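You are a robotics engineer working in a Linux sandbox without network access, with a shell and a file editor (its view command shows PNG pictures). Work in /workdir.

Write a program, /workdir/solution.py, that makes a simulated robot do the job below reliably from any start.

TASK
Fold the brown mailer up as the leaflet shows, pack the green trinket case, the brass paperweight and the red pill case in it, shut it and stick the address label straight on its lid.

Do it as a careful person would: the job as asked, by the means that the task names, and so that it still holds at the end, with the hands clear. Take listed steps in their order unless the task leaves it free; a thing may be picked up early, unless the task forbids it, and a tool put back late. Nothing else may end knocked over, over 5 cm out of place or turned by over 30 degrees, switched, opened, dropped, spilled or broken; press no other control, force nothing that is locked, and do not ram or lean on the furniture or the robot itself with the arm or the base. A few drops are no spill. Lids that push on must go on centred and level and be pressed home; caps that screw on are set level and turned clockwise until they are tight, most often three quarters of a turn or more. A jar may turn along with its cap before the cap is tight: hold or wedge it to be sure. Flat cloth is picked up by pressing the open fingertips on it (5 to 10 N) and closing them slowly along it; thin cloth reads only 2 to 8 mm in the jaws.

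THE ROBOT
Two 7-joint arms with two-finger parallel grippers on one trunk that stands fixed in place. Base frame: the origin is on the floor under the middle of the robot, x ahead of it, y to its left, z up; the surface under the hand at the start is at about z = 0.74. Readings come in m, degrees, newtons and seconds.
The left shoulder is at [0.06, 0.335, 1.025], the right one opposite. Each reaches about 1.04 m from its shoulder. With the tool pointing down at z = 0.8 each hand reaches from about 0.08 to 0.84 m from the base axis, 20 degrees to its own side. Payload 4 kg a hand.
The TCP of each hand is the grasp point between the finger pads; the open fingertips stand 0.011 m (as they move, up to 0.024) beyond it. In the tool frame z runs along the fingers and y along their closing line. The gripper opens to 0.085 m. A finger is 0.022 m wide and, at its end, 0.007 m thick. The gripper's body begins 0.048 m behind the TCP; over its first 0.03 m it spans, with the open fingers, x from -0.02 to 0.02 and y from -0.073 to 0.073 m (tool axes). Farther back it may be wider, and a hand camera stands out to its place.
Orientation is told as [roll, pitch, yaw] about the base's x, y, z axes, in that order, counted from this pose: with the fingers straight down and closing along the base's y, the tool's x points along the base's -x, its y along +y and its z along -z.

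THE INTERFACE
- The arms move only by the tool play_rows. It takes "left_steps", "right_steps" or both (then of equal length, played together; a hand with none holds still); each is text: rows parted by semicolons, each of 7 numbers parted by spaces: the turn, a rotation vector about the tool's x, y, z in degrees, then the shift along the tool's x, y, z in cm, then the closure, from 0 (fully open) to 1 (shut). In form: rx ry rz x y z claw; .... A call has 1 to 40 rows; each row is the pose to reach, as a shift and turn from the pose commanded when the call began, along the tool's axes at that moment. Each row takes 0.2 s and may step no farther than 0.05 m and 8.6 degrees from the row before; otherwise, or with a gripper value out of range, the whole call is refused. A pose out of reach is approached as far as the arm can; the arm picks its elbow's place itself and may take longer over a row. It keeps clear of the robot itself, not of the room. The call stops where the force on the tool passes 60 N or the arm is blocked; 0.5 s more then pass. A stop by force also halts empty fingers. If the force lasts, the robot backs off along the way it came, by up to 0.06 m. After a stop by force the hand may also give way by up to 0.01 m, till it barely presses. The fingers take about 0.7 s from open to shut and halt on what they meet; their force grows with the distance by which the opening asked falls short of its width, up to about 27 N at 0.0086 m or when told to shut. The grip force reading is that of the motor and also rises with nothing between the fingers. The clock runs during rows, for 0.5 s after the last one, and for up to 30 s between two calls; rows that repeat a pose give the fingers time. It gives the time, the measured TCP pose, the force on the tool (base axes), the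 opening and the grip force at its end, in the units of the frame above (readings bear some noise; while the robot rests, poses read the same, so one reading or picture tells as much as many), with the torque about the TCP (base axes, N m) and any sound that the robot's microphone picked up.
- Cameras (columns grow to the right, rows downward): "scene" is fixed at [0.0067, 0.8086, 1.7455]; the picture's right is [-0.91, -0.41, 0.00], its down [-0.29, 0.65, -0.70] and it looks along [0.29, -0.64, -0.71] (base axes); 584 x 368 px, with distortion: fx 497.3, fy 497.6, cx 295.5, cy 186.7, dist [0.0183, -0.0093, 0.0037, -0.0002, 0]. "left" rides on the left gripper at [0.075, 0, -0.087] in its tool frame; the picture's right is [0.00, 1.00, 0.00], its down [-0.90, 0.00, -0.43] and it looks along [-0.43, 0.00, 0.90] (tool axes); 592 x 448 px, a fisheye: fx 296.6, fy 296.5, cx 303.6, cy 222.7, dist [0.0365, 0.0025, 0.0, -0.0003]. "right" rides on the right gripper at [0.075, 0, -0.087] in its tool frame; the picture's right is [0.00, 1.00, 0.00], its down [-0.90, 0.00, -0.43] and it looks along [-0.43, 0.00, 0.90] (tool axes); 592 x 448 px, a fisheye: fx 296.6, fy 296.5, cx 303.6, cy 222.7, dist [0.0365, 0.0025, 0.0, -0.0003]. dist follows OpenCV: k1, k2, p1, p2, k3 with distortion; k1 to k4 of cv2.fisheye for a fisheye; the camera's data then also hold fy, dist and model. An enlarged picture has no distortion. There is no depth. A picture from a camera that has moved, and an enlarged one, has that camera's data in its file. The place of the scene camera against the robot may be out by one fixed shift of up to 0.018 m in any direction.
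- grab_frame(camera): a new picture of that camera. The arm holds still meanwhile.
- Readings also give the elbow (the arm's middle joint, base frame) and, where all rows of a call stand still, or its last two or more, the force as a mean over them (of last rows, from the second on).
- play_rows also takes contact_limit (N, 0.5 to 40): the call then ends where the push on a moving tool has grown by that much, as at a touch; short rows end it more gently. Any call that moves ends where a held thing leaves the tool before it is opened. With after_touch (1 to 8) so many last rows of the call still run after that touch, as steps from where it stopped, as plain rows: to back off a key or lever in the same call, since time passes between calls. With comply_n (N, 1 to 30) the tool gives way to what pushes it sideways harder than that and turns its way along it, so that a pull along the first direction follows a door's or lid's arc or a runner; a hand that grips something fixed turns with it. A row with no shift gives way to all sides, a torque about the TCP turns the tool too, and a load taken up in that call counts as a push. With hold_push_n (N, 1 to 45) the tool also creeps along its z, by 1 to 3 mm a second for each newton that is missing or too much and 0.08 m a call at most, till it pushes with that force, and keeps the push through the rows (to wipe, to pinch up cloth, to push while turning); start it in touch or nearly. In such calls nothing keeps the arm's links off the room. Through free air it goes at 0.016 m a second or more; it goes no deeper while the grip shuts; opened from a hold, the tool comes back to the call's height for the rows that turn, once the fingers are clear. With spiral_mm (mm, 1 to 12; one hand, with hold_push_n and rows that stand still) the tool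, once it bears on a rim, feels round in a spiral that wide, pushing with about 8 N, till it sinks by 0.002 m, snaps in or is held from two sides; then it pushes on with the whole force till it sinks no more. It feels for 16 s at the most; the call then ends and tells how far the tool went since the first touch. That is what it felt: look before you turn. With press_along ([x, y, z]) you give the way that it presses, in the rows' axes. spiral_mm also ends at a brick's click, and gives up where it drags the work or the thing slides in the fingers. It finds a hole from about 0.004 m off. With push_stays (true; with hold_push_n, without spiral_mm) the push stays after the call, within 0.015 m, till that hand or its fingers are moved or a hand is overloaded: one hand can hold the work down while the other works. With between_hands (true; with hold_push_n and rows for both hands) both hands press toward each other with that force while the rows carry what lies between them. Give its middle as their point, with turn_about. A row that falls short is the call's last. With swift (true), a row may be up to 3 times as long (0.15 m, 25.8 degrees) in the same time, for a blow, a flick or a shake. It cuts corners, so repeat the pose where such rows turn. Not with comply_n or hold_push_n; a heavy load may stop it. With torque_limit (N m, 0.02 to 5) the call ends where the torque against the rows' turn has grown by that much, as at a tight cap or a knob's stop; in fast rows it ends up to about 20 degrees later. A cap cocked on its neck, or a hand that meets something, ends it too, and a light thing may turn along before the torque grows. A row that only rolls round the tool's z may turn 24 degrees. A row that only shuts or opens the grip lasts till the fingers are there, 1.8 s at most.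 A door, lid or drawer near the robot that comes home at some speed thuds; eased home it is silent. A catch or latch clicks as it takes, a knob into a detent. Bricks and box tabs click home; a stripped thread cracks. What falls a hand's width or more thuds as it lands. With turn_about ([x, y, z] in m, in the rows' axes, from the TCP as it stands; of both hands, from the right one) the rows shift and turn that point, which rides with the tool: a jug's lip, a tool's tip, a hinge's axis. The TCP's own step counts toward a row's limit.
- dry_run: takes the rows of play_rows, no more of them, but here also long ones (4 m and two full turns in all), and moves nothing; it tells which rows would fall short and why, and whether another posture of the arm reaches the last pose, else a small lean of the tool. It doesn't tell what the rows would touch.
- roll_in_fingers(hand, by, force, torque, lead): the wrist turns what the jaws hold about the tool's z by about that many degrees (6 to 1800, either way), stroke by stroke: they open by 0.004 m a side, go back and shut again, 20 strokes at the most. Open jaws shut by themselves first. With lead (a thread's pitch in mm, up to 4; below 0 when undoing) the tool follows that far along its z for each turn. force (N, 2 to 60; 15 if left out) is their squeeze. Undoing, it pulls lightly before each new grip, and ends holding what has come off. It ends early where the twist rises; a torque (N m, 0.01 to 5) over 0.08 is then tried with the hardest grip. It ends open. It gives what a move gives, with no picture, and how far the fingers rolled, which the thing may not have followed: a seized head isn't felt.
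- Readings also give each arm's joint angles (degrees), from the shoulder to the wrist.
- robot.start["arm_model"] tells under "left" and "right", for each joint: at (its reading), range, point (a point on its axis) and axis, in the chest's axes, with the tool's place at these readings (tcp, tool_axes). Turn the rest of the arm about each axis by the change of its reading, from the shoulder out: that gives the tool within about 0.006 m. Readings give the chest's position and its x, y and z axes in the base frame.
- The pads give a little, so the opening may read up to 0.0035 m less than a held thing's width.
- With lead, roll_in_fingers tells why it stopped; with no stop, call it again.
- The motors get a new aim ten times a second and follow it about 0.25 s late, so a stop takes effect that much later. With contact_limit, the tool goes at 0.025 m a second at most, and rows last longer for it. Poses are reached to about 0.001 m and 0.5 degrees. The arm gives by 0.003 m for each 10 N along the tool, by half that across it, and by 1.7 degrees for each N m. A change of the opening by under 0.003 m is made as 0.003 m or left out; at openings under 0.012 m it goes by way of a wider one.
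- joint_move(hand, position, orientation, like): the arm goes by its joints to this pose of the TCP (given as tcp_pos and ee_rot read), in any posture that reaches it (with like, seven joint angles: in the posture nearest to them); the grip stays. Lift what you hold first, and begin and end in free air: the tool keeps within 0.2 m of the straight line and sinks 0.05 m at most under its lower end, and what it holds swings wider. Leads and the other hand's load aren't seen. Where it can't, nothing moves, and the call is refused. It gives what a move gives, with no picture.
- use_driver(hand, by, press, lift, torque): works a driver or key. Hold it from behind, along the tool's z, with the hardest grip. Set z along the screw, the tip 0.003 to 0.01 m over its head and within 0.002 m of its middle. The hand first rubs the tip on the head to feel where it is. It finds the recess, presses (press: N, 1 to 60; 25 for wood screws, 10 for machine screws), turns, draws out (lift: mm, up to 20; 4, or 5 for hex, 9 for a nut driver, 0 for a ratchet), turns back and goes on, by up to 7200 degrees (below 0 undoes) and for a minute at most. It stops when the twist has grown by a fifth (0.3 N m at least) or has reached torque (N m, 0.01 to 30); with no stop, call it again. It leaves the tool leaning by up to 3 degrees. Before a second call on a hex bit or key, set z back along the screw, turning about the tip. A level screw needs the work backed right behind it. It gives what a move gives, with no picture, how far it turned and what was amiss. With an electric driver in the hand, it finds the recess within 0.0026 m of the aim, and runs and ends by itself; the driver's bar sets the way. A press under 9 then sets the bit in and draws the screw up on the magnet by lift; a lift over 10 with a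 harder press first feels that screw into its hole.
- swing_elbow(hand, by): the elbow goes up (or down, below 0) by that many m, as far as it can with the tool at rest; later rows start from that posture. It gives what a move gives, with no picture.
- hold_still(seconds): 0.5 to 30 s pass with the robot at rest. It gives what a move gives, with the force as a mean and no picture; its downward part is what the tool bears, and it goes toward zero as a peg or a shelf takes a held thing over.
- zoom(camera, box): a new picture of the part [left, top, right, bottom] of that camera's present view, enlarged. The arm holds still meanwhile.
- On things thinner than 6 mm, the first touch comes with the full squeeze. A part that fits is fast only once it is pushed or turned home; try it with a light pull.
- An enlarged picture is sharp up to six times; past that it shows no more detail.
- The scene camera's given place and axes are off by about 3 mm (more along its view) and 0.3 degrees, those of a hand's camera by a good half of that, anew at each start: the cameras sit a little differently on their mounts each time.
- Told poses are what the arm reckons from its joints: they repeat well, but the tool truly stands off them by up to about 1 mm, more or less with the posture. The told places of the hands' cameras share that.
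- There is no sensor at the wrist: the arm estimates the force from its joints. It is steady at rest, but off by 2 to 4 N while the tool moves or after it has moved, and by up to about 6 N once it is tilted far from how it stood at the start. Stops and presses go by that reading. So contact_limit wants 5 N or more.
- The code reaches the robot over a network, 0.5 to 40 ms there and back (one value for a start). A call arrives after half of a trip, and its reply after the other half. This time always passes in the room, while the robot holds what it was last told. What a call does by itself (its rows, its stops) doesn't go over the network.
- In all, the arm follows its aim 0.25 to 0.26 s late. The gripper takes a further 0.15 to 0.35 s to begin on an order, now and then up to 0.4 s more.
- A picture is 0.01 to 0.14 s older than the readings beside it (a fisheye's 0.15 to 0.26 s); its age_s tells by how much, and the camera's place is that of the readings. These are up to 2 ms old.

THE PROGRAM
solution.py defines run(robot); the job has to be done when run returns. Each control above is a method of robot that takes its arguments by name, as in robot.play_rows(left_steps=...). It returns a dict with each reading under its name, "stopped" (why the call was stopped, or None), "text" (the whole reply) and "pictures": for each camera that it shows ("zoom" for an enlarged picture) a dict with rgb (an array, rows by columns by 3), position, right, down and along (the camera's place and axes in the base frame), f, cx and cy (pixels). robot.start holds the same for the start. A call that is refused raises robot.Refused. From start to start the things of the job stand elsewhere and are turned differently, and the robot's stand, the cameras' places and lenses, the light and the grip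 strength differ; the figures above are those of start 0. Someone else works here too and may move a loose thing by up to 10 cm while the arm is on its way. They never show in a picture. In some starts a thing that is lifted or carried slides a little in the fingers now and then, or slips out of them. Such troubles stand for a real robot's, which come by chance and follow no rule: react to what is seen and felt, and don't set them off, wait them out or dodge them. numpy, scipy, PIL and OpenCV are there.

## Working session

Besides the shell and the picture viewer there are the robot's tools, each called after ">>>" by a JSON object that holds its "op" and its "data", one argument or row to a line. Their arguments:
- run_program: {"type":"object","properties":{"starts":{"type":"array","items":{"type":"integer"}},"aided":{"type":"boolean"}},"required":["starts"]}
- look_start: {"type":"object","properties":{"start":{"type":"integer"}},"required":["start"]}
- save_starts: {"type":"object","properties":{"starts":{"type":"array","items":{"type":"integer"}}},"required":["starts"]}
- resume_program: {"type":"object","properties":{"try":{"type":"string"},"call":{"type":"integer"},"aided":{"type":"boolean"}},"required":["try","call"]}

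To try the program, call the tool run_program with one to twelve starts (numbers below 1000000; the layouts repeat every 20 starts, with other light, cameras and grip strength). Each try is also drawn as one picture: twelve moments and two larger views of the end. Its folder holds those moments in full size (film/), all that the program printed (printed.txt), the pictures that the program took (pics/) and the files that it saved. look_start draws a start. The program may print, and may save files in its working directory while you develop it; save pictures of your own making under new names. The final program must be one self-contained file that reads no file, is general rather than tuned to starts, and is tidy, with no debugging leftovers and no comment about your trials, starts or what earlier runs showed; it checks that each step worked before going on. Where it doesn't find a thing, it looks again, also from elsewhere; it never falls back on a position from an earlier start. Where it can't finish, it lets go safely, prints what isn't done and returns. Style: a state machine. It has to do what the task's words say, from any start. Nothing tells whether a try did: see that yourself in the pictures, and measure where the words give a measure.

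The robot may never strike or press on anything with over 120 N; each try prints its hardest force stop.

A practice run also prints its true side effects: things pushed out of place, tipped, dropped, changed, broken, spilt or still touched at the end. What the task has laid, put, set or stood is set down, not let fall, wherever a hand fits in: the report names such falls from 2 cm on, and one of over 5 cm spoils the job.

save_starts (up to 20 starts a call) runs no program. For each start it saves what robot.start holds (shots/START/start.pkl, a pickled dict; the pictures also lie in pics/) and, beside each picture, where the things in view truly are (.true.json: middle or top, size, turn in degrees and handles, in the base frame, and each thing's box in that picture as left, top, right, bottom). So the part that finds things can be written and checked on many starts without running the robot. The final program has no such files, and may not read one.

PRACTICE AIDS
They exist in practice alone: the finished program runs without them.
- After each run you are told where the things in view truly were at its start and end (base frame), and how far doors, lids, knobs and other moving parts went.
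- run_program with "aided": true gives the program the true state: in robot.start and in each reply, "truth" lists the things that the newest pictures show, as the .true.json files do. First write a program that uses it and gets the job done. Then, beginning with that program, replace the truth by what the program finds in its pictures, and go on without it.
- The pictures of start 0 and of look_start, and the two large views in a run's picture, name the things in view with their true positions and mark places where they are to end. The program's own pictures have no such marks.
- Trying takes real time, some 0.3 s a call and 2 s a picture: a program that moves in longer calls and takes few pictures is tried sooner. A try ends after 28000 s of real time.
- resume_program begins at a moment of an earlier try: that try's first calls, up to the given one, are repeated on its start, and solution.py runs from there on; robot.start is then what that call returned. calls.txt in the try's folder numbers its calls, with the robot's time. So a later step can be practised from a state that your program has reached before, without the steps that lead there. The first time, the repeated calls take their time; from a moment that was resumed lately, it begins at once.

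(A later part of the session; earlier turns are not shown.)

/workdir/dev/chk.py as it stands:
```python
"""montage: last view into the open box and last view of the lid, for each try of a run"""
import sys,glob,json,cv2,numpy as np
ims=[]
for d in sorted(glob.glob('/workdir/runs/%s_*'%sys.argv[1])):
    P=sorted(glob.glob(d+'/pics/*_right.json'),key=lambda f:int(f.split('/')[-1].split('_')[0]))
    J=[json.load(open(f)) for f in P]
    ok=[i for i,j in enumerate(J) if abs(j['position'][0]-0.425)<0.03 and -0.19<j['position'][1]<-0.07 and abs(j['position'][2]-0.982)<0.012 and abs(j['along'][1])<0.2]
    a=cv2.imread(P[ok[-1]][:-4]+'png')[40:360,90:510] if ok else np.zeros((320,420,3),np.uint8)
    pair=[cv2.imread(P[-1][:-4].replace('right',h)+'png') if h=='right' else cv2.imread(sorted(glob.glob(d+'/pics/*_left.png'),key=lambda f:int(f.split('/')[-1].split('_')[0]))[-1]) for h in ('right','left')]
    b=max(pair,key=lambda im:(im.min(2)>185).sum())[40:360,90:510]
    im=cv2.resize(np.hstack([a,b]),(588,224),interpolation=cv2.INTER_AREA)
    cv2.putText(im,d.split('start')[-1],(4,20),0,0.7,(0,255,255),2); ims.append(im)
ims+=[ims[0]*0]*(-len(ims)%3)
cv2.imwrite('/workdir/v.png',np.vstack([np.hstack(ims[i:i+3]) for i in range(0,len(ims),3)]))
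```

>>> {"op": "run_program", "data": {
  "starts": [101,102,104,107,109,110,112,114,115,117]
}}

```text
start 101: the program ran to its end; ended at 728 s after 442 calls; force stops 0; side effects: none; picture: runs/043_start101/film.png
truly, at the start (base frame, m): brown mailer middle [0.406, -0.052, 0.741], turned -90.0 degrees; green trinket case middle [0.682, -0.174, 0.748], turned -156.0 degrees; brown mailer inside top [0.41, -0.052, 0.743], turned -90.0 degrees; brass paperweight middle [0.533, -0.248, 0.748], turned -153.0 degrees; red pill case middle [0.405, -0.363, 0.749], turned 32.0 degrees; address label middle [0.468, 0.309, 0.815], turned -89.0 degrees; label dispenser middle [0.543, 0.31, 0.782], turned -89.0 degrees; brown mailer left back ear middle [0.491, 0.072, 0.741], turned to 0.0 degrees (shut 90.0, open 0.0); brown mailer left lid wing middle [0.577, 0.06, 0.741], turned to 0.0 degrees (shut 90.0, open 0.0); brown mailer left inner wall middle [0.407, 0.145, 0.741], turned to 0.0 degrees (shut 90.0, open 0.0); brown mailer left wall top middle [0.407, 0.113, 0.741], turned to 0.0 degrees (shut 90.0, open 0.0); brown mailer left outer wall middle [0.407, 0.081, 0.741], turned to -0.0 degrees (shut 90.0, open 0.0); brown mailer right inner wall middle [0.404, -0.248, 0.741], turned to 0.0 degrees (shut 90.0, open 0.0); brown mailer right wall top middle [0.405, -0.217, 0.741], turned to 0.0 degrees (shut 90.0, open 0.0); brown mailer back wall middle [0.491, -0.052, 0.741], turned to -0.0 degrees (shut 90.0, open 0.0); brown mailer left front ear middle [0.323, 0.074, 0.741], turned to -0.0 degrees (shut 90.0, open 0.0)
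truly, at the end (base frame, m): brown mailer middle [0.523, -0.071, 0.741], turned -87.0 degrees; address label middle [0.525, -0.091, 0.799], turned -87.0 degrees; brown mailer right wall top middle [0.528, -0.171, 0.799], turned to 90.6 degrees (shut 90.0, open 0.0); brown mailer lid middle [0.524, -0.071, 0.797], turned to 91.5 degrees (shut 90.0, open 0.0); brown mailer right lid wing middle [0.528, -0.161, 0.776], turned to 96.0 degrees (shut 90.0, open 0.0); brown mailer left wall top middle [0.518, 0.029, 0.8], turned to 87.2 degrees (shut 90.0, open 0.0); brown mailer right inner wall middle [0.528, -0.168, 0.771], turned to 88.7 degrees (shut 90.0, open 0.0); brown mailer right outer wall middle [0.528, -0.175, 0.771], turned to 89.5 degrees (shut 90.0, open 0.0); brown mailer left outer wall middle [0.518, 0.032, 0.771], turned to 89.5 degrees (shut 90.0, open 0.0); brown mailer left lid wing middle [0.519, 0.018, 0.776], turned to 96.5 degrees (shut 90.0, open 0.0); brown mailer back wall middle [0.579, -0.069, 0.771], turned to 90.9 degrees (shut 90.0, open 0.0); brown mailer left inner wall middle [0.518, 0.025, 0.771], turned to 92.1 degrees (shut 90.0, open 0.0); brown mailer front wall middle [0.466, -0.074, 0.77], turned to 89.4 degrees (shut 90.0, open 0.0); brown mailer tuck flap middle [0.469, -0.074, 0.769], turned to 88.0 degrees (shut 90.0, open 0.0); label dispenser middle [0.543, 0.31, 0.782], turned -89.0 degrees; mailer leaflet middle [0.895, -0.053, 0.873], turned -94.0 degrees
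truly, parts that move: brown mailer left back ear turns from 90 (shut) to 0 (open) degrees: 0 at the start, -40 to 149.8 on the way, 89.5 at the end; brown mailer left lid wing turns from 90 (shut) to 0 (open) degrees: 0 at the start, 0 to 167.6 on the way, 96.5 at the end; brown mailer left inner wall turns from 90 (shut) to 0 (open) degrees: 0 at the start, 0 to 129.3 on the way, 92.1 at the end; brown mailer left wall top turns from 90 (shut) to 0 (open) degrees: 0 at the start, 0 to 90.5 on the way, 87.2 at the end; brown mailer left outer wall turns from 90 (shut) to 0 (open) degrees: -0 at the start, -0.1 to 90.5 on the way, 89.5 at the end; brown mailer right inner wall turns from 90 (shut) to 0 (open) degrees: 0 at the start, 0 to 126.9 on the way, 88.7 at the end; brown mailer right wall top turns from 90 (shut) to 0 (open) degrees: 0 at the start, 0 to 92.7 on the way, 90.6 at the end; brown mailer back wall turns from 90 (shut) to 0 (open) degrees: -0 at the start, -0 to 151.2 on the way, 90.9 at the end
The mailer is packed and shut; the label lies 0.6 degrees askew.

start 102: the program ran to its end; ended at 732 s after 466 calls; force stops 0; side effects: none; picture: runs/043_start102/film.png
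truly, at the start (base frame, m): brown mailer middle [0.436, 0.076, 0.741], turned -61.0 degrees; green trinket case middle [0.383, -0.179, 0.748], turned 96.0 degrees; brown mailer inside top [0.439, 0.078, 0.743], turned -61.0 degrees; brass paperweight middle [0.556, -0.254, 0.748], turned 69.0 degrees; red pill case middle [0.648, -0.172, 0.749], turned -112.0 degrees; address label middle [0.35, 0.4, 0.815], turned -94.0 degrees; brown mailer left lid wing middle [0.528, 0.259, 0.741], turned to 0.0 degrees (shut 90.0, open 0.0); brown mailer left back ear middle [0.448, 0.226, 0.741], turned to 0.0 degrees (shut 90.0, open 0.0); brown mailer back wall middle [0.51, 0.118, 0.741], turned to -0.0 degrees (shut 90.0, open 0.0); brown mailer lid middle [0.583, 0.16, 0.741], turned to -0.0 degrees (shut 90.0, open 0.0); brown mailer left outer wall middle [0.37, 0.192, 0.741], turned to -0.0 degrees (shut 90.0, open 0.0); brown mailer right inner wall middle [0.532, -0.095, 0.741], turned to 0.0 degrees (shut 90.0, open 0.0); label dispenser middle [0.424, 0.395, 0.782], turned -94.0 degrees; brown mailer left wall top middle [0.355, 0.22, 0.741], turned to 0.0 degrees (shut 90.0, open 0.0); brown mailer tuck flap middle [0.653, 0.199, 0.741], turned to -0.0 degrees (shut 90.0, open 0.0); brown mailer right front ear middle [0.424, -0.074, 0.741], turned to -0.0 degrees (shut 90.0, open 0.0)
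truly, at the end (base frame, m): brown mailer middle [0.514, -0.092, 0.741], turned -88.0 degrees; address label middle [0.516, -0.111, 0.799], turned -88.0 degrees; brown mailer right wall top middle [0.518, -0.192, 0.799], turned to 91.0 degrees (shut 90.0, open 0.0); brown mailer lid middle [0.515, -0.092, 0.797], turned to 91.5 degrees (shut 90.0, open 0.0); brown mailer right lid wing middle [0.519, -0.182, 0.776], turned to 94.8 degrees (shut 90.0, open 0.0); brown mailer left wall top middle [0.51, 0.008, 0.8], turned to 89.0 degrees (shut 90.0, open 0.0); brown mailer right inner wall middle [0.518, -0.188, 0.771], turned to 88.3 degrees (shut 90.0, open 0.0); brown mailer right outer wall middle [0.519, -0.195, 0.771], turned to 89.5 degrees (shut 90.0, open 0.0); brown mailer left outer wall middle [0.51, 0.012, 0.771], turned to 89.5 degrees (shut 90.0, open 0.0); brown mailer left lid wing middle [0.511, -0.002, 0.776], turned to 96.8 degrees (shut 90.0, open 0.0); brown mailer back wall middle [0.57, -0.09, 0.771], turned to 90.9 degrees (shut 90.0, open 0.0); brown mailer left inner wall middle [0.511, 0.005, 0.771], turned to 90.3 degrees (shut 90.0, open 0.0); brown mailer tuck flap middle [0.461, -0.094, 0.769], turned to 88.0 degrees (shut 90.0, open 0.0); brown mailer front wall middle [0.458, -0.094, 0.77], turned to 89.4 degrees (shut 90.0, open 0.0); label dispenser middle [0.424, 0.395, 0.782], turned -94.0 degrees; mailer leaflet middle [0.872, 0.097, 0.873], turned -101.0 degrees
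truly, parts that move: brown mailer left lid wing turns from 90 (shut) to 0 (open) degrees: 0 at the start, 0 to 167.8 on the way, 96.8 at the end; brown mailer left back ear turns from 90 (shut) to 0 (open) degrees: 0 at the start, -39.2 to 151 on the way, 89.5 at the end; brown mailer back wall turns from 90 (shut) to 0 (open) degrees: -0 at the start, -0 to 150.9 on the way, 90.9 at the end; brown mailer lid turns from 90 (shut) to 0 (open) degrees: -0 at the start, -17 to 91.5 on the way, 91.5 at the end; brown mailer left outer wall turns from 90 (shut) to 0 (open) degrees: -0 at the start, -0.1 to 90.5 on the way, 89.5 at the end; brown mailer right inner wall turns from 90 (shut) to 0 (open) degrees: 0 at the start, 0 to 126.1 on the way, 88.3 at the end; brown mailer left wall top turns from 90 (shut) to 0 (open) degrees: 0 at the start, 0 to 92.6 on the way, 89 at the end; brown mailer tuck flap turns from 90 (shut) to 0 (open) degrees: -0 at the start, -1.1 to 115.8 on the way, 88 at the end
Could not lay the blank out: the red pill case is not in the fingers.
The mailer is packed and shut; the label lies 0.5 degrees askew.

start 104: the program ran to its end; ended at 706 s after 432 calls; force stops 0; side effects: none; picture: runs/043_start104/film.png
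truly, at the start (base frame, m): brown mailer middle [0.432, 0.124, 0.741], turned -81.0 degrees; green trinket case middle [0.651, -0.071, 0.748], turned -139.0 degrees; brown mailer inside top [0.436, 0.125, 0.743], turned -81.0 degrees; brass paperweight middle [0.337, -0.184, 0.748], turned -6.0 degrees; red pill case middle [0.502, -0.138, 0.749], turned -131.0 degrees; address label middle [0.354, 0.39, 0.815], turned -62.0 degrees; brown mailer right inner wall middle [0.464, -0.07, 0.741], turned to 0.0 degrees (shut 90.0, open 0.0); brown mailer right wall top middle [0.459, -0.039, 0.741], turned to 0.0 degrees (shut 90.0, open 0.0); label dispenser middle [0.42, 0.424, 0.782], turned -62.0 degrees; brown mailer right back ear middle [0.535, 0.015, 0.741], turned to 0.0 degrees (shut 90.0, open 0.0); brown mailer right outer wall middle [0.453, -0.007, 0.741], turned to -0.0 degrees (shut 90.0, open 0.0); brown mailer left lid wing middle [0.581, 0.264, 0.741], turned to 0.0 degrees (shut 90.0, open 0.0); brown mailer left back ear middle [0.494, 0.261, 0.741], turned to 0.0 degrees (shut 90.0, open 0.0); brown mailer right lid wing middle [0.618, 0.04, 0.741], turned to 0.0 degrees (shut 90.0, open 0.0); brown mailer left inner wall middle [0.399, 0.318, 0.741], turned to 0.0 degrees (shut 90.0, open 0.0); brown mailer right front ear middle [0.369, -0.013, 0.741], turned to -0.0 degrees (shut 90.0, open 0.0)
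truly, at the end (base frame, m): address label middle [0.518, -0.115, 0.799], turned -87.0 degrees; brown mailer lid middle [0.517, -0.093, 0.797], turned to 91.5 degrees (shut 90.0, open 0.0); brown mailer left wall top middle [0.511, 0.007, 0.8], turned to 89.0 degrees (shut 90.0, open 0.0); brown mailer right wall top middle [0.521, -0.193, 0.799], turned to 91.1 degrees (shut 90.0, open 0.0); brown mailer left lid wing middle [0.512, -0.004, 0.776], turned to 97.9 degrees (shut 90.0, open 0.0); brown mailer back wall middle [0.572, -0.09, 0.771], turned to 90.9 degrees (shut 90.0, open 0.0); brown mailer left inner wall middle [0.511, 0.003, 0.771], turned to 90.3 degrees (shut 90.0, open 0.0); brown mailer left outer wall middle [0.511, 0.01, 0.771], turned to 89.5 degrees (shut 90.0, open 0.0); brown mailer tuck flap middle [0.462, -0.096, 0.769], turned to 88.1 degrees (shut 90.0, open 0.0); brown mailer front wall middle [0.459, -0.096, 0.77], turned to 89.4 degrees (shut 90.0, open 0.0); brown mailer right outer wall middle [0.521, -0.197, 0.771], turned to 89.5 degrees (shut 90.0, open 0.0); brown mailer right lid wing middle [0.521, -0.182, 0.776], turned to 96.8 degrees (shut 90.0, open 0.0); brown mailer right inner wall middle [0.521, -0.189, 0.771], turned to 88.2 degrees (shut 90.0, open 0.0); mailer leaflet middle [0.859, 0.069, 0.873], turned -91.0 degrees
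truly, parts that move: brown mailer right inner wall turns from 90 (shut) to 0 (open) degrees: 0 at the start, 0 to 127 on the way, 88.2 at the end; brown mailer right wall top turns from 90 (shut) to 0 (open) degrees: 0 at the start, 0 to 94 on the way, 91.1 at the end; brown mailer right back ear turns from 90 (shut) to 0 (open) degrees: 0 at the start, -41.4 to 148.3 on the way, 89.5 at the end; brown mailer right outer wall turns from 90 (shut) to 0 (open) degrees: -0 at the start, -0.1 to 90.5 on the way, 89.5 at the end; brown mailer left lid wing turns from 90 (shut) to 0 (open) degrees: 0 at the start, 0 to 168.3 on the way, 97.9 at the end; brown mailer left back ear turns from 90 (shut) to 0 (open) degrees: 0 at the start, -41.4 to 150.9 on the way, 89.5 at the end; brown mailer right lid wing turns from 90 (shut) to 0 (open) degrees: 0 at the start, -25.5 to 167.3 on the way, 96.8 at the end; brown mailer left inner wall turns from 90 (shut) to 0 (open) degrees: 0 at the start, 0 to 129.2 on the way, 90.3 at the end
The mailer is packed and shut; the label lies -0.8 degrees askew.

start 107: the program ran to its end; ended at 776 s after 463 calls; force stops 1, the hardest at 60 N; side effects: none; picture: runs/043_start107/film.png
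truly, at the start (base frame, m): brown mailer middle [0.498, -0.06, 0.741], turned -53.0 degrees; green trinket case middle [0.715, -0.242, 0.748], turned 90.0 degrees; brown mailer inside top [0.501, -0.058, 0.743], turned -53.0 degrees; brass paperweight middle [0.496, -0.298, 0.748], turned -66.0 degrees; red pill case middle [0.388, -0.33, 0.749], turned 95.0 degrees; address label middle [0.611, 0.217, 0.815], turned -60.0 degrees; brown mailer left lid wing middle [0.567, 0.132, 0.741], turned to 0.0 degrees (shut 90.0, open 0.0); brown mailer left back ear middle [0.491, 0.09, 0.741], turned to 0.0 degrees (shut 90.0, open 0.0); label dispenser middle [0.675, 0.255, 0.782], turned -60.0 degrees; brown mailer left outer wall middle [0.419, 0.046, 0.741], turned to -0.0 degrees (shut 90.0, open 0.0); brown mailer lid middle [0.634, 0.041, 0.741], turned to -0.0 degrees (shut 90.0, open 0.0); brown mailer left wall top middle [0.399, 0.072, 0.741], turned to 0.0 degrees (shut 90.0, open 0.0); brown mailer back wall middle [0.566, -0.009, 0.741], turned to -0.0 degrees (shut 90.0, open 0.0); brown mailer right front ear middle [0.504, -0.211, 0.741], turned to -0.0 degrees (shut 90.0, open 0.0); brown mailer left inner wall middle [0.38, 0.098, 0.741], turned to 0.0 degrees (shut 90.0, open 0.0); brown mailer tuck flap middle [0.698, 0.089, 0.741], turned to -0.0 degrees (shut 90.0, open 0.0)
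truly, at the end (base frame, m): brown mailer middle [0.525, -0.072, 0.741], turned -86.0 degrees; address label middle [0.528, -0.091, 0.799], turned -85.0 degrees; brown mailer right wall top middle [0.531, -0.172, 0.799], turned to 90.5 degrees (shut 90.0, open 0.0); brown mailer lid middle [0.525, -0.072, 0.797], turned to 91.5 degrees (shut 90.0, open 0.0); brown mailer right lid wing middle [0.531, -0.161, 0.776], turned to 95.7 degrees (shut 90.0, open 0.0); brown mailer right inner wall middle [0.531, -0.168, 0.771], turned to 88.8 degrees (shut 90.0, open 0.0); brown mailer right outer wall middle [0.531, -0.175, 0.771], turned to 89.5 degrees (shut 90.0, open 0.0); brown mailer back wall middle [0.581, -0.068, 0.771], turned to 90.9 degrees (shut 90.0, open 0.0); brown mailer tuck flap middle [0.471, -0.075, 0.769], turned to 88.1 degrees (shut 90.0, open 0.0); brown mailer front wall middle [0.468, -0.075, 0.77], turned to 89.4 degrees (shut 90.0, open 0.0); brown mailer left wall top middle [0.519, 0.028, 0.8], turned to 88.0 degrees (shut 90.0, open 0.0); brown mailer left outer wall middle [0.518, 0.032, 0.771], turned to 89.5 degrees (shut 90.0, open 0.0); brown mailer left lid wing middle [0.52, 0.018, 0.776], turned to 96.6 degrees (shut 90.0, open 0.0); brown mailer left inner wall middle [0.519, 0.025, 0.771], turned to 91.3 degrees (shut 90.0, open 0.0); label dispenser middle [0.675, 0.255, 0.782], turned -60.0 degrees
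truly, parts that move: brown mailer left lid wing turns from 90 (shut) to 0 (open) degrees: 0 at the start, 0 to 167.8 on the way, 96.6 at the end; brown mailer left back ear turns from 90 (shut) to 0 (open) degrees: 0 at the start, -39.7 to 146.6 on the way, 89.5 at the end; brown mailer left outer wall turns from 90 (shut) to 0 (open) degrees: -0 at the start, -0.1 to 90.5 on the way, 89.5 at the end; brown mailer lid turns from 90 (shut) to 0 (open) degrees: -0 at the start, -17.5 to 91.5 on the way, 91.5 at the end; brown mailer left wall top turns from 90 (shut) to 0 (open) degrees: 0 at the start, 0 to 92.3 on the way, 88 at the end; brown mailer back wall turns from 90 (shut) to 0 (open) degrees: -0 at the start, -0 to 151.2 on the way, 90.9 at the end; brown mailer right front ear turns from 90 (shut) to 0 (open) degrees: -0 at the start, -73.3 to 150.6 on the way, 89.5 at the end; brown mailer left inner wall turns from 90 (shut) to 0 (open) degrees: 0 at the start, 0 to 125.6 on the way, 91.3 at the end
Could not press the label down: a move ended early (stopped in row 20 (right hand): the force on the tool passed its limit at 60 N (the readings are from after the stop); the commanded pose is now the measured one).
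The mailer is packed and shut; the label lies 1.5 degrees askew.

start 109: the program ran to its end; ended at 679 s after 429 calls; force stops 0; side effects: none; picture: runs/043_start109/film.png
truly, at the start (base frame, m): brown mailer middle [0.556, 0.016, 0.741], turned -83.0 degrees; green trinket case middle [0.613, -0.249, 0.748], turned 177.0 degrees; brown mailer inside top [0.56, 0.016, 0.743], turned -83.0 degrees; brass paperweight middle [0.493, -0.382, 0.748], turned 173.0 degrees; red pill case middle [0.401, -0.332, 0.749], turned -101.0 degrees; address label middle [0.634, 0.314, 0.815], turned -105.0 degrees; brown mailer left wall top middle [0.535, 0.179, 0.741], turned to 0.0 degrees (shut 90.0, open 0.0); brown mailer left outer wall middle [0.539, 0.147, 0.741], turned to -0.0 degrees (shut 90.0, open 0.0); brown mailer left inner wall middle [0.531, 0.211, 0.741], turned to 0.0 degrees (shut 90.0, open 0.0); brown mailer left front ear middle [0.457, 0.129, 0.741], turned to -0.0 degrees (shut 90.0, open 0.0); brown mailer left back ear middle [0.624, 0.15, 0.741], turned to 0.0 degrees (shut 90.0, open 0.0); brown mailer front wall middle [0.472, 0.005, 0.741], turned to 0.0 degrees (shut 90.0, open 0.0); label dispenser middle [0.706, 0.295, 0.782], turned -105.0 degrees; brown mailer back wall middle [0.641, 0.026, 0.741], turned to -0.0 degrees (shut 90.0, open 0.0); brown mailer left lid wing middle [0.711, 0.15, 0.741], turned to 0.0 degrees (shut 90.0, open 0.0); brown mailer right inner wall middle [0.581, -0.18, 0.741], turned to 0.0 degrees (shut 90.0, open 0.0)
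truly, at the end (base frame, m): brown mailer middle [0.515, -0.092, 0.741], turned -87.0 degrees; address label middle [0.517, -0.111, 0.799], turned -86.0 degrees; brown mailer right wall top middle [0.521, -0.192, 0.799], turned to 90.8 degrees (shut 90.0, open 0.0); brown mailer lid middle [0.515, -0.092, 0.797], turned to 91.5 degrees (shut 90.0, open 0.0); brown mailer right lid wing middle [0.521, -0.182, 0.776], turned to 96.5 degrees (shut 90.0, open 0.0); brown mailer left wall top middle [0.509, 0.008, 0.8], turned to 89.8 degrees (shut 90.0, open 0.0); brown mailer right inner wall middle [0.52, -0.189, 0.771], turned to 88.5 degrees (shut 90.0, open 0.0); brown mailer right outer wall middle [0.521, -0.196, 0.771], turned to 89.5 degrees (shut 90.0, open 0.0); brown mailer left outer wall middle [0.509, 0.011, 0.771], turned to 89.5 degrees (shut 90.0, open 0.0); brown mailer back wall middle [0.571, -0.089, 0.771], turned to 90.9 degrees (shut 90.0, open 0.0); brown mailer left lid wing middle [0.51, -0.003, 0.776], turned to 96.0 degrees (shut 90.0, open 0.0); brown mailer left inner wall middle [0.509, 0.004, 0.771], turned to 89.5 degrees (shut 90.0, open 0.0); brown mailer front wall middle [0.458, -0.096, 0.77], turned to 89.4 degrees (shut 90.0, open 0.0); brown mailer tuck flap middle [0.461, -0.095, 0.769], turned to 88.0 degrees (shut 90.0, open 0.0); label dispenser middle [0.706, 0.295, 0.782], turned -105.0 degrees
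truly, parts that move: brown mailer left wall top turns from 90 (shut) to 0 (open) degrees: 0 at the start, 0 to 92.6 on the way, 89.8 at the end; brown mailer left outer wall turns from 90 (shut) to 0 (open) degrees: -0 at the start, -0.1 to 90.5 on the way, 89.5 at the end; brown mailer left inner wall turns from 90 (shut) to 0 (open) degrees: 0 at the start, 0 to 127.6 on the way, 89.5 at the end; brown mailer left front ear turns from 90 (shut) to 0 (open) degrees: -0 at the start, -73.6 to 151.2 on the way, 89.5 at the end; brown mailer left back ear turns from 90 (shut) to 0 (open) degrees: 0 at the start, -40.9 to 148.6 on the way, 89.5 at the end; brown mailer front wall turns from 90 (shut) to 0 (open) degrees: 0 at the start, 0 to 159.5 on the way, 89.4 at the end; brown mailer back wall turns from 90 (shut) to 0 (open) degrees: -0 at the start, -0 to 151.4 on the way, 90.9 at the end; brown mailer left lid wing turns from 90 (shut) to 0 (open) degrees: 0 at the start, 0 to 166.3 on the way, 96 at the end
The mailer is packed and shut; the label lies 1.0 degrees askew.

start 110: the program ran to its end; ended at 736 s after 457 calls; force stops 0; side effects: none; picture: runs/043_start110/film.png
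truly, at the start (base frame, m): brown mailer middle [0.538, -0.006, 0.741], turned -101.0 degrees; green trinket case middle [0.665, -0.27, 0.748], turned -66.0 degrees; brown mailer inside top [0.542, -0.007, 0.743], turned -101.0 degrees; brass paperweight middle [0.525, -0.457, 0.748], turned -92.0 degrees; red pill case middle [0.476, -0.336, 0.749], turned -20.0 degrees; address label middle [0.642, 0.188, 0.815], turned -64.0 degrees; brown mailer right inner wall middle [0.501, -0.199, 0.741], turned to 0.0 degrees (shut 90.0, open 0.0); brown mailer right wall top middle [0.507, -0.168, 0.741], turned to 0.0 degrees (shut 90.0, open 0.0); brown mailer right outer wall middle [0.513, -0.136, 0.741], turned to -0.0 degrees (shut 90.0, open 0.0); brown mailer right front ear middle [0.432, -0.113, 0.741], turned to -0.0 degrees (shut 90.0, open 0.0); brown mailer right back ear middle [0.597, -0.145, 0.741], turned to 0.0 degrees (shut 90.0, open 0.0); brown mailer left outer wall middle [0.564, 0.124, 0.741], turned to -0.0 degrees (shut 90.0, open 0.0); brown mailer left front ear middle [0.479, 0.132, 0.741], turned to -0.0 degrees (shut 90.0, open 0.0); brown mailer left wall top middle [0.57, 0.156, 0.741], turned to 0.0 degrees (shut 90.0, open 0.0); brown mailer front wall middle [0.455, 0.01, 0.741], turned to 0.0 degrees (shut 90.0, open 0.0); brown mailer left back ear middle [0.645, 0.1, 0.741], turned to 0.0 degrees (shut 90.0, open 0.0)
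truly, at the end (base frame, m): brown mailer middle [0.523, -0.071, 0.741], turned -87.0 degrees; address label middle [0.529, -0.089, 0.799], turned -86.0 degrees; brown mailer right wall top middle [0.528, -0.171, 0.799], turned to 90.8 degrees (shut 90.0, open 0.0); brown mailer lid middle [0.524, -0.071, 0.797], turned to 91.5 degrees (shut 90.0, open 0.0); brown mailer right lid wing middle [0.528, -0.161, 0.776], turned to 95.6 degrees (shut 90.0, open 0.0); brown mailer left wall top middle [0.519, 0.029, 0.8], turned to 89.9 degrees (shut 90.0, open 0.0); brown mailer right inner wall middle [0.528, -0.167, 0.771], turned to 88.5 degrees (shut 90.0, open 0.0); brown mailer right outer wall middle [0.528, -0.174, 0.771], turned to 89.5 degrees (shut 90.0, open 0.0); brown mailer back wall middle [0.579, -0.068, 0.771], turned to 90.9 degrees (shut 90.0, open 0.0); brown mailer left outer wall middle [0.519, 0.033, 0.771], turned to 89.5 degrees (shut 90.0, open 0.0); brown mailer left lid wing middle [0.52, 0.019, 0.776], turned to 96.2 degrees (shut 90.0, open 0.0); brown mailer left inner wall middle [0.519, 0.026, 0.771], turned to 89.4 degrees (shut 90.0, open 0.0); brown mailer tuck flap middle [0.47, -0.073, 0.769], turned to 88.1 degrees (shut 90.0, open 0.0); brown mailer front wall middle [0.467, -0.073, 0.77], turned to 89.4 degrees (shut 90.0, open 0.0); label dispenser middle [0.709, 0.221, 0.782], turned -64.0 degrees
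truly, parts that move: brown mailer right inner wall turns from 90 (shut) to 0 (open) degrees: 0 at the start, 0 to 128.3 on the way, 88.5 at the end; brown mailer right wall top turns from 90 (shut) to 0 (open) degrees: 0 at the start, 0 to 93 on the way, 90.8 at the end; brown mailer right outer wall turns from 90 (shut) to 0 (open) degrees: -0 at the start, -0.1 to 90.5 on the way, 89.5 at the end; brown mailer right front ear turns from 90 (shut) to 0 (open) degrees: -0 at the start, -73.1 to 150.5 on the way, 89.5 at the end; brown mailer right back ear turns from 90 (shut) to 0 (open) degrees: 0 at the start, -41.4 to 149 on the way, 89.5 at the end; brown mailer left outer wall turns from 90 (shut) to 0 (open) degrees: -0 at the start, -0.1 to 90.5 on the way, 89.5 at the end; brown mailer left front ear turns from 90 (shut) to 0 (open) degrees: -0 at the start, -73.1 to 149.6 on the way, 89.5 at the end; brown mailer left wall top turns from 90 (shut) to 0 (open) degrees: 0 at the start, 0 to 93.6 on the way, 89.9 at the end
Could not lay the blank out: a move ended early (stopped in row 8 (right hand): the held thing left the tool; the commanded pose is now the measured one).
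The mailer is packed and shut; the label lies 1.0 degrees askew.

start 112: the program ran to its end; ended at 712 s after 440 calls; force stops 0; side effects: none; picture: runs/043_start112/film.png
truly, at the start (base frame, m): brown mailer middle [0.473, -0.004, 0.741], turned -103.0 degrees; green trinket case middle [0.748, -0.225, 0.748], turned 125.0 degrees; brown mailer inside top [0.477, -0.005, 0.743], turned -103.0 degrees; brass paperweight middle [0.552, -0.42, 0.748], turned 144.0 degrees; red pill case middle [0.379, -0.263, 0.749], turned 3.0 degrees; address label middle [0.642, 0.205, 0.815], turned -120.0 degrees; brown mailer right inner wall middle [0.428, -0.195, 0.741], turned to 0.0 degrees (shut 90.0, open 0.0); brown mailer right back ear middle [0.526, -0.145, 0.741], turned to 0.0 degrees (shut 90.0, open 0.0); brown mailer right wall top middle [0.435, -0.164, 0.741], turned to 0.0 degrees (shut 90.0, open 0.0); brown mailer right lid wing middle [0.613, -0.153, 0.741], turned to 0.0 degrees (shut 90.0, open 0.0); brown mailer right outer wall middle [0.442, -0.133, 0.741], turned to -0.0 degrees (shut 90.0, open 0.0); brown mailer left outer wall middle [0.503, 0.125, 0.741], turned to -0.0 degrees (shut 90.0, open 0.0); brown mailer left front ear middle [0.42, 0.137, 0.741], turned to -0.0 degrees (shut 90.0, open 0.0); brown mailer front wall middle [0.39, 0.016, 0.741], turned to 0.0 degrees (shut 90.0, open 0.0); brown mailer left wall top middle [0.511, 0.157, 0.741], turned to 0.0 degrees (shut 90.0, open 0.0); brown mailer left back ear middle [0.583, 0.098, 0.741], turned to 0.0 degrees (shut 90.0, open 0.0)
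truly, at the end (base frame, m): brown mailer middle [0.526, -0.072, 0.741], turned -87.0 degrees; address label middle [0.527, -0.088, 0.799], turned -82.0 degrees; brown mailer right wall top middle [0.532, -0.172, 0.799], turned to 91.4 degrees (shut 90.0, open 0.0); brown mailer lid middle [0.527, -0.072, 0.797], turned to 91.4 degrees (shut 90.0, open 0.0); brown mailer right lid wing middle [0.532, -0.162, 0.776], turned to 94.8 degrees (shut 90.0, open 0.0); brown mailer left wall top middle [0.521, 0.028, 0.8], turned to 88.0 degrees (shut 90.0, open 0.0); brown mailer right inner wall middle [0.531, -0.168, 0.771], turned to 87.9 degrees (shut 90.0, open 0.0); brown mailer right outer wall middle [0.532, -0.175, 0.771], turned to 89.5 degrees (shut 90.0, open 0.0); brown mailer left outer wall middle [0.521, 0.032, 0.771], turned to 89.5 degrees (shut 90.0, open 0.0); brown mailer left lid wing middle [0.522, 0.018, 0.776], turned to 96.0 degrees (shut 90.0, open 0.0); brown mailer back wall middle [0.582, -0.069, 0.771], turned to 91.0 degrees (shut 90.0, open 0.0); brown mailer left inner wall middle [0.521, 0.024, 0.771], turned to 91.3 degrees (shut 90.0, open 0.0); brown mailer tuck flap middle [0.473, -0.075, 0.769], turned to 88.1 degrees (shut 90.0, open 0.0); brown mailer front wall middle [0.47, -0.075, 0.77], turned to 89.4 degrees (shut 90.0, open 0.0); label dispenser middle [0.707, 0.168, 0.782], turned -120.0 degrees
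truly, parts that move: brown mailer right inner wall turns from 90 (shut) to 0 (open) degrees: 0 at the start, 0 to 126.4 on the way, 87.9 at the end; brown mailer right back ear turns from 90 (shut) to 0 (open) degrees: 0 at the start, -40.3 to 150.1 on the way, 89.5 at the end; brown mailer right wall top turns from 90 (shut) to 0 (open) degrees: 0 at the start, 0 to 93.4 on the way, 91.4 at the end; brown mailer right lid wing turns from 90 (shut) to 0 (open) degrees: 0 at the start, -26.3 to 164.5 on the way, 94.8 at the end; brown mailer right outer wall turns from 90 (shut) to 0 (open) degrees: -0 at the start, -0 to 90.5 on the way, 89.5 at the end; brown mailer left outer wall turns from 90 (shut) to 0 (open) degrees: -0 at the start, -0.1 to 90.5 on the way, 89.5 at the end; brown mailer left front ear turns from 90 (shut) to 0 (open) degrees: -0 at the start, -74 to 151.3 on the way, 89.5 at the end; brown mailer front wall turns from 90 (shut) to 0 (open) degrees: 0 at the start, 0 to 159.6 on the way, 89.4 at the end
The mailer is packed and shut; the label lies 5.3 degrees askew.

start 114: the program ran to its end; ended at 686 s after 432 calls; force stops 0; side effects: none; picture: runs/043_start114/film.png
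truly, at the start (base frame, m): brown mailer middle [0.45, 0.023, 0.741], turned -109.0 degrees; green trinket case middle [0.466, -0.235, 0.748], turned -173.0 degrees; brown mailer inside top [0.453, 0.022, 0.743], turned -109.0 degrees; brass paperweight middle [0.539, -0.324, 0.748], turned 31.0 degrees; red pill case middle [0.718, -0.199, 0.749], turned 92.0 degrees; address label middle [0.635, 0.259, 0.815], turned -77.0 degrees; brown mailer left front ear middle [0.41, 0.169, 0.741], turned to -0.0 degrees (shut 90.0, open 0.0); brown mailer left outer wall middle [0.492, 0.149, 0.741], turned to -0.0 degrees (shut 90.0, open 0.0); brown mailer left wall top middle [0.502, 0.18, 0.741], turned to 0.0 degrees (shut 90.0, open 0.0); brown mailer left inner wall middle [0.512, 0.21, 0.741], turned to 0.0 degrees (shut 90.0, open 0.0); brown mailer right inner wall middle [0.387, -0.163, 0.741], turned to 0.0 degrees (shut 90.0, open 0.0); brown mailer right back ear middle [0.489, -0.122, 0.741], turned to 0.0 degrees (shut 90.0, open 0.0); brown mailer front wall middle [0.369, 0.051, 0.741], turned to 0.0 degrees (shut 90.0, open 0.0); brown mailer right wall top middle [0.397, -0.133, 0.741], turned to 0.0 degrees (shut 90.0, open 0.0); brown mailer right lid wing middle [0.575, -0.139, 0.741], turned to 0.0 degrees (shut 90.0, open 0.0); brown mailer left back ear middle [0.569, 0.115, 0.741], turned to 0.0 degrees (shut 90.0, open 0.0)
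truly, at the end (base frame, m): brown mailer middle [0.512, -0.091, 0.741], turned -86.0 degrees; address label middle [0.515, -0.109, 0.799], turned -86.0 degrees; brown mailer right wall top middle [0.519, -0.191, 0.799], turned to 90.8 degrees (shut 90.0, open 0.0); brown mailer lid middle [0.513, -0.091, 0.797], turned to 91.5 degrees (shut 90.0, open 0.0); brown mailer right lid wing middle [0.519, -0.181, 0.776], turned to 93.8 degrees (shut 90.0, open 0.0); brown mailer left wall top middle [0.505, 0.009, 0.8], turned to 89.9 degrees (shut 90.0, open 0.0); brown mailer right inner wall middle [0.519, -0.187, 0.771], turned to 88.5 degrees (shut 90.0, open 0.0); brown mailer right outer wall middle [0.519, -0.194, 0.771], turned to 89.5 degrees (shut 90.0, open 0.0); brown mailer left outer wall middle [0.505, 0.013, 0.771], turned to 89.5 degrees (shut 90.0, open 0.0); brown mailer back wall middle [0.568, -0.087, 0.771], turned to 90.9 degrees (shut 90.0, open 0.0); brown mailer left lid wing middle [0.507, -0.001, 0.776], turned to 96.5 degrees (shut 90.0, open 0.0); brown mailer left inner wall middle [0.505, 0.006, 0.771], turned to 89.4 degrees (shut 90.0, open 0.0); brown mailer tuck flap middle [0.458, -0.094, 0.769], turned to 88.0 degrees (shut 90.0, open 0.0); brown mailer front wall middle [0.455, -0.095, 0.77], turned to 89.4 degrees (shut 90.0, open 0.0); label dispenser middle [0.707, 0.276, 0.782], turned -77.0 degrees; mailer leaflet middle [0.911, -0.045, 0.873], turned -79.0 degrees
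truly, parts that move: brown mailer left front ear turns from 90 (shut) to 0 (open) degrees: -0 at the start, -73.3 to 151 on the way, 89.5 at the end; brown mailer left outer wall turns from 90 (shut) to 0 (open) degrees: -0 at the start, -0.1 to 90.5 on the way, 89.5 at the end; brown mailer left wall top turns from 90 (shut) to 0 (open) degrees: 0 at the start, 0 to 92.8 on the way, 89.9 at the end; brown mailer left inner wall turns from 90 (shut) to 0 (open) degrees: 0 at the start, 0 to 125.1 on the way, 89.4 at the end; brown mailer right inner wall turns from 90 (shut) to 0 (open) degrees: 0 at the start, 0 to 126 on the way, 88.5 at the end; brown mailer right back ear turns from 90 (shut) to 0 (open) degrees: 0 at the start, -39.9 to 148.9 on the way, 89.5 at the end; brown mailer front wall turns from 90 (shut) to 0 (open) degrees: 0 at the start, 0 to 159.4 on the way, 89.4 at the end; brown mailer right wall top turns from 90 (shut) to 0 (open) degrees: 0 at the start, 0 to 93.8 on the way, 90.8 at the end
The mailer is packed and shut; the label lies -0.2 degrees askew.

start 115: the program ran to its end; ended at 701 s after 445 calls; force stops 0; side effects: none; picture: runs/043_start115/film.png
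truly, at the start (base frame, m): brown mailer middle [0.482, 0.016, 0.741], turned -90.0 degrees; green trinket case middle [0.529, -0.37, 0.748], turned -73.0 degrees; brown mailer inside top [0.486, 0.016, 0.743], turned -90.0 degrees; brass paperweight middle [0.67, -0.165, 0.748], turned -21.0 degrees; red pill case middle [0.391, -0.294, 0.749], turned -93.0 degrees; address label middle [0.564, 0.278, 0.815], turned -63.0 degrees; brown mailer left back ear middle [0.566, 0.14, 0.741], turned to 0.0 degrees (shut 90.0, open 0.0); brown mailer left outer wall middle [0.482, 0.148, 0.741], turned to -0.0 degrees (shut 90.0, open 0.0); brown mailer back wall middle [0.567, 0.016, 0.741], turned to -0.0 degrees (shut 90.0, open 0.0); brown mailer left wall top middle [0.482, 0.181, 0.741], turned to 0.0 degrees (shut 90.0, open 0.0); brown mailer left lid wing middle [0.652, 0.128, 0.741], turned to 0.0 degrees (shut 90.0, open 0.0); brown mailer left inner wall middle [0.483, 0.213, 0.741], turned to 0.0 degrees (shut 90.0, open 0.0); brown mailer left front ear middle [0.398, 0.141, 0.741], turned to -0.0 degrees (shut 90.0, open 0.0); brown mailer lid middle [0.651, 0.015, 0.741], turned to -0.0 degrees (shut 90.0, open 0.0); brown mailer front wall middle [0.396, 0.016, 0.741], turned to 0.0 degrees (shut 90.0, open 0.0); label dispenser middle [0.631, 0.312, 0.782], turned -63.0 degrees
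truly, at the end (base frame, m): brown mailer middle [0.522, -0.071, 0.741], turned -85.0 degrees; address label middle [0.527, -0.09, 0.799], turned -84.0 degrees; brown mailer right wall top middle [0.531, -0.171, 0.799], turned to 91.1 degrees (shut 90.0, open 0.0); brown mailer lid middle [0.523, -0.071, 0.797], turned to 91.5 degrees (shut 90.0, open 0.0); brown mailer right lid wing middle [0.531, -0.161, 0.776], turned to 96.6 degrees (shut 90.0, open 0.0); brown mailer left wall top middle [0.514, 0.029, 0.8], turned to 89.4 degrees (shut 90.0, open 0.0); brown mailer right inner wall middle [0.531, -0.167, 0.771], turned to 88.2 degrees (shut 90.0, open 0.0); brown mailer right outer wall middle [0.531, -0.174, 0.771], turned to 89.5 degrees (shut 90.0, open 0.0); brown mailer back wall middle [0.578, -0.067, 0.771], turned to 90.9 degrees (shut 90.0, open 0.0); brown mailer left outer wall middle [0.513, 0.032, 0.771], turned to 89.5 degrees (shut 90.0, open 0.0); brown mailer left lid wing middle [0.515, 0.018, 0.776], turned to 96.7 degrees (shut 90.0, open 0.0); brown mailer left inner wall middle [0.514, 0.025, 0.771], turned to 89.9 degrees (shut 90.0, open 0.0); brown mailer tuck flap middle [0.469, -0.076, 0.769], turned to 88.1 degrees (shut 90.0, open 0.0); brown mailer front wall middle [0.466, -0.076, 0.77], turned to 89.4 degrees (shut 90.0, open 0.0); label dispenser middle [0.631, 0.312, 0.782], turned -63.0 degrees; mailer leaflet middle [0.902, -0.121, 0.873], turned -101.0 degrees
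truly, parts that move: brown mailer left back ear turns from 90 (shut) to 0 (open) degrees: 0 at the start, -39.3 to 148.8 on the way, 89.5 at the end; brown mailer left outer wall turns from 90 (shut) to 0 (open) degrees: -0 at the start, -0.1 to 90.5 on the way, 89.5 at the end; brown mailer back wall turns from 90 (shut) to 0 (open) degrees: -0 at the start, -0 to 150.9 on the way, 90.9 at the end; brown mailer left wall top turns from 90 (shut) to 0 (open) degrees: 0 at the start, -0.1 to 93.4 on the way, 89.4 at the end; brown mailer left lid wing turns from 90 (shut) to 0 (open) degrees: 0 at the start, 0 to 167.7 on the way, 96.7 at the end; brown mailer left inner wall turns from 90 (shut) to 0 (open) degrees: 0 at the start, 0 to 125.6 on the way, 89.9 at the end; brown mailer left front ear turns from 90 (shut) to 0 (open) degrees: -0 at the start, -75 to 149.6 on the way, 89.5 at the end; brown mailer lid turns from 90 (shut) to 0 (open) degrees: -0 at the start, -17.6 to 91.5 on the way, 91.5 at the end
The mailer is packed and shut; the label lies 1.5 degrees askew.

start 117: the program ran to its end; ended at 730 s after 458 calls; force stops 0; side effects: none; picture: runs/043_start117/film.png
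truly, at the start (base frame, m): brown mailer middle [0.465, -0.03, 0.741], turned -80.0 degrees; green trinket case middle [0.428, -0.292, 0.748], turned 169.0 degrees; brown mailer inside top [0.469, -0.029, 0.743], turned -80.0 degrees; brass paperweight middle [0.452, -0.435, 0.748], turned 36.0 degrees; red pill case middle [0.613, -0.27, 0.749], turned -16.0 degrees; address label middle [0.355, 0.284, 0.815], turned -108.0 degrees; brown mailer left outer wall middle [0.442, 0.1, 0.741], turned to -0.0 degrees (shut 90.0, open 0.0); brown mailer left wall top middle [0.436, 0.132, 0.741], turned to 0.0 degrees (shut 90.0, open 0.0); brown mailer left back ear middle [0.526, 0.108, 0.741], turned to 0.0 degrees (shut 90.0, open 0.0); brown mailer left inner wall middle [0.43, 0.163, 0.741], turned to 0.0 degrees (shut 90.0, open 0.0); brown mailer left front ear middle [0.36, 0.078, 0.741], turned to -0.0 degrees (shut 90.0, open 0.0); label dispenser middle [0.426, 0.261, 0.782], turned -108.0 degrees; brown mailer back wall middle [0.55, -0.015, 0.741], turned to -0.0 degrees (shut 90.0, open 0.0); brown mailer front wall middle [0.381, -0.045, 0.741], turned to 0.0 degrees (shut 90.0, open 0.0); brown mailer left lid wing middle [0.613, 0.111, 0.741], turned to 0.0 degrees (shut 90.0, open 0.0); brown mailer right inner wall middle [0.5, -0.224, 0.741], turned to 0.0 degrees (shut 90.0, open 0.0)
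truly, at the end (base frame, m): brown mailer middle [0.527, -0.07, 0.741], turned -86.0 degrees; address label middle [0.528, -0.09, 0.799], turned -86.0 degrees; brown mailer right wall top middle [0.533, -0.17, 0.799], turned to 90.6 degrees (shut 90.0, open 0.0); brown mailer lid middle [0.527, -0.07, 0.797], turned to 91.4 degrees (shut 90.0, open 0.0); brown mailer right lid wing middle [0.533, -0.16, 0.776], turned to 96.5 degrees (shut 90.0, open 0.0); brown mailer left wall top middle [0.52, 0.03, 0.8], turned to 87.6 degrees (shut 90.0, open 0.0); brown mailer right inner wall middle [0.533, -0.166, 0.771], turned to 88.7 degrees (shut 90.0, open 0.0); brown mailer right outer wall middle [0.533, -0.174, 0.771], turned to 89.5 degrees (shut 90.0, open 0.0); brown mailer back wall middle [0.582, -0.067, 0.771], turned to 91.0 degrees (shut 90.0, open 0.0); brown mailer left outer wall middle [0.52, 0.033, 0.771], turned to 89.5 degrees (shut 90.0, open 0.0); brown mailer left lid wing middle [0.521, 0.019, 0.776], turned to 96.7 degrees (shut 90.0, open 0.0); brown mailer left inner wall middle [0.52, 0.026, 0.771], turned to 91.6 degrees (shut 90.0, open 0.0); brown mailer tuck flap middle [0.473, -0.074, 0.769], turned to 88.1 degrees (shut 90.0, open 0.0); brown mailer front wall middle [0.47, -0.074, 0.77], turned to 89.4 degrees (shut 90.0, open 0.0); label dispenser middle [0.426, 0.261, 0.782], turned -108.0 degrees; mailer leaflet middle [0.897, -0.075, 0.873], turned -104.0 degrees
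truly, parts that move: brown mailer left outer wall turns from 90 (shut) to 0 (open) degrees: -0 at the start, -0.1 to 90.5 on the way, 89.5 at the end; brown mailer left wall top turns from 90 (shut) to 0 (open) degrees: 0 at the start, 0 to 91.8 on the way, 87.6 at the end; brown mailer left back ear turns from 90 (shut) to 0 (open) degrees: 0 at the start, -42 to 148.4 on the way, 89.5 at the end; brown mailer left inner wall turns from 90 (shut) to 0 (open) degrees: 0 at the start, 0 to 125.6 on the way, 91.6 at the end; brown mailer left front ear turns from 90 (shut) to 0 (open) degrees: -0 at the start, -73 to 150.2 on the way, 89.5 at the end; brown mailer back wall turns from 90 (shut) to 0 (open) degrees: -0 at the start, -0 to 151.7 on the way, 91 at the end; brown mailer front wall turns from 90 (shut) to 0 (open) degrees: 0 at the start, 0 to 159.3 on the way, 89.4 at the end; brown mailer left lid wing turns from 90 (shut) to 0 (open) degrees: 0 at the start, 0 to 167.7 on the way, 96.7 at the end
Could not lay the blank out: a move ended early (stopped in row 6 (right hand): the held thing left the tool; the commanded pose is now the measured one).
The mailer is packed and shut; the label lies 0.3 degrees askew.
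```

```bash
cd /workdir; cp -r dev dev_043; python3 dev/chk.py 043; tail -32 runs/043_start112/calls.txt | cut -c1-200; echo; tail -32 runs/043_start107/calls.txt | cut -c1-200
```

```text
409 658.5 s hold_still
410 658.5 s grab_frame
411 662.2 s play_rows
412 663.2 s hold_still
413 663.2 s grab_frame
414 663.3 s grab_frame
415 664.4 s play_rows
416 665.4 s hold_still
417 665.4 s grab_frame
418 665.4 s grab_frame
419 667.8 s play_rows
420 670.2 s play_rows
421 671.3 s play_rows
422 674.0 s play_rows
423 679.4 s play_rows
424 680.6 s play_rows
425 682.7 s play_rows
426 683.7 s hold_still
427 683.7 s grab_frame
428 683.8 s grab_frame
429 692.5 s play_rows
430 694.4 s play_rows
431 696.7 s play_rows
432 697.7 s hold_still
433 697.7 s grab_frame
434 697.7 s grab_frame
435 706.5 s play_rows
436 708.4 s play_rows
437 710.5 s play_rows
438 711.5 s hold_still
439 711.5 s grab_frame
440 711.5 s grab_frame

432 709.7 s play_rows
433 711.8 s play_rows
434 712.8 s hold_still
435 712.9 s grab_frame
436 712.9 s grab_frame
437 717.7 s play_rows
438 719.6 s play_rows
439 721.6 s play_rows
440 723.7 s play_rows
441 725.8 s play_rows
442 728.0 s play_rows
443 735.9 s joint_move
444 738.0 s play_rows
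445 739.1 s hold_still
446 739.1 s grab_frame
447 739.1 s grab_frame
448 746.6 s play_rows
449 747.6 s hold_still
450 747.6 s grab_frame
451 747.7 s grab_frame
452 756.4 s play_rows
453 758.4 s play_rows
454 760.5 s play_rows
455 761.5 s hold_still
456 761.5 s grab_frame
457 761.6 s grab_frame
458 770.4 s play_rows
459 772.3 s play_rows
460 774.4 s play_rows
461 775.4 s hold_still
462 775.5 s grab_frame
463 775.5 s grab_frame
```

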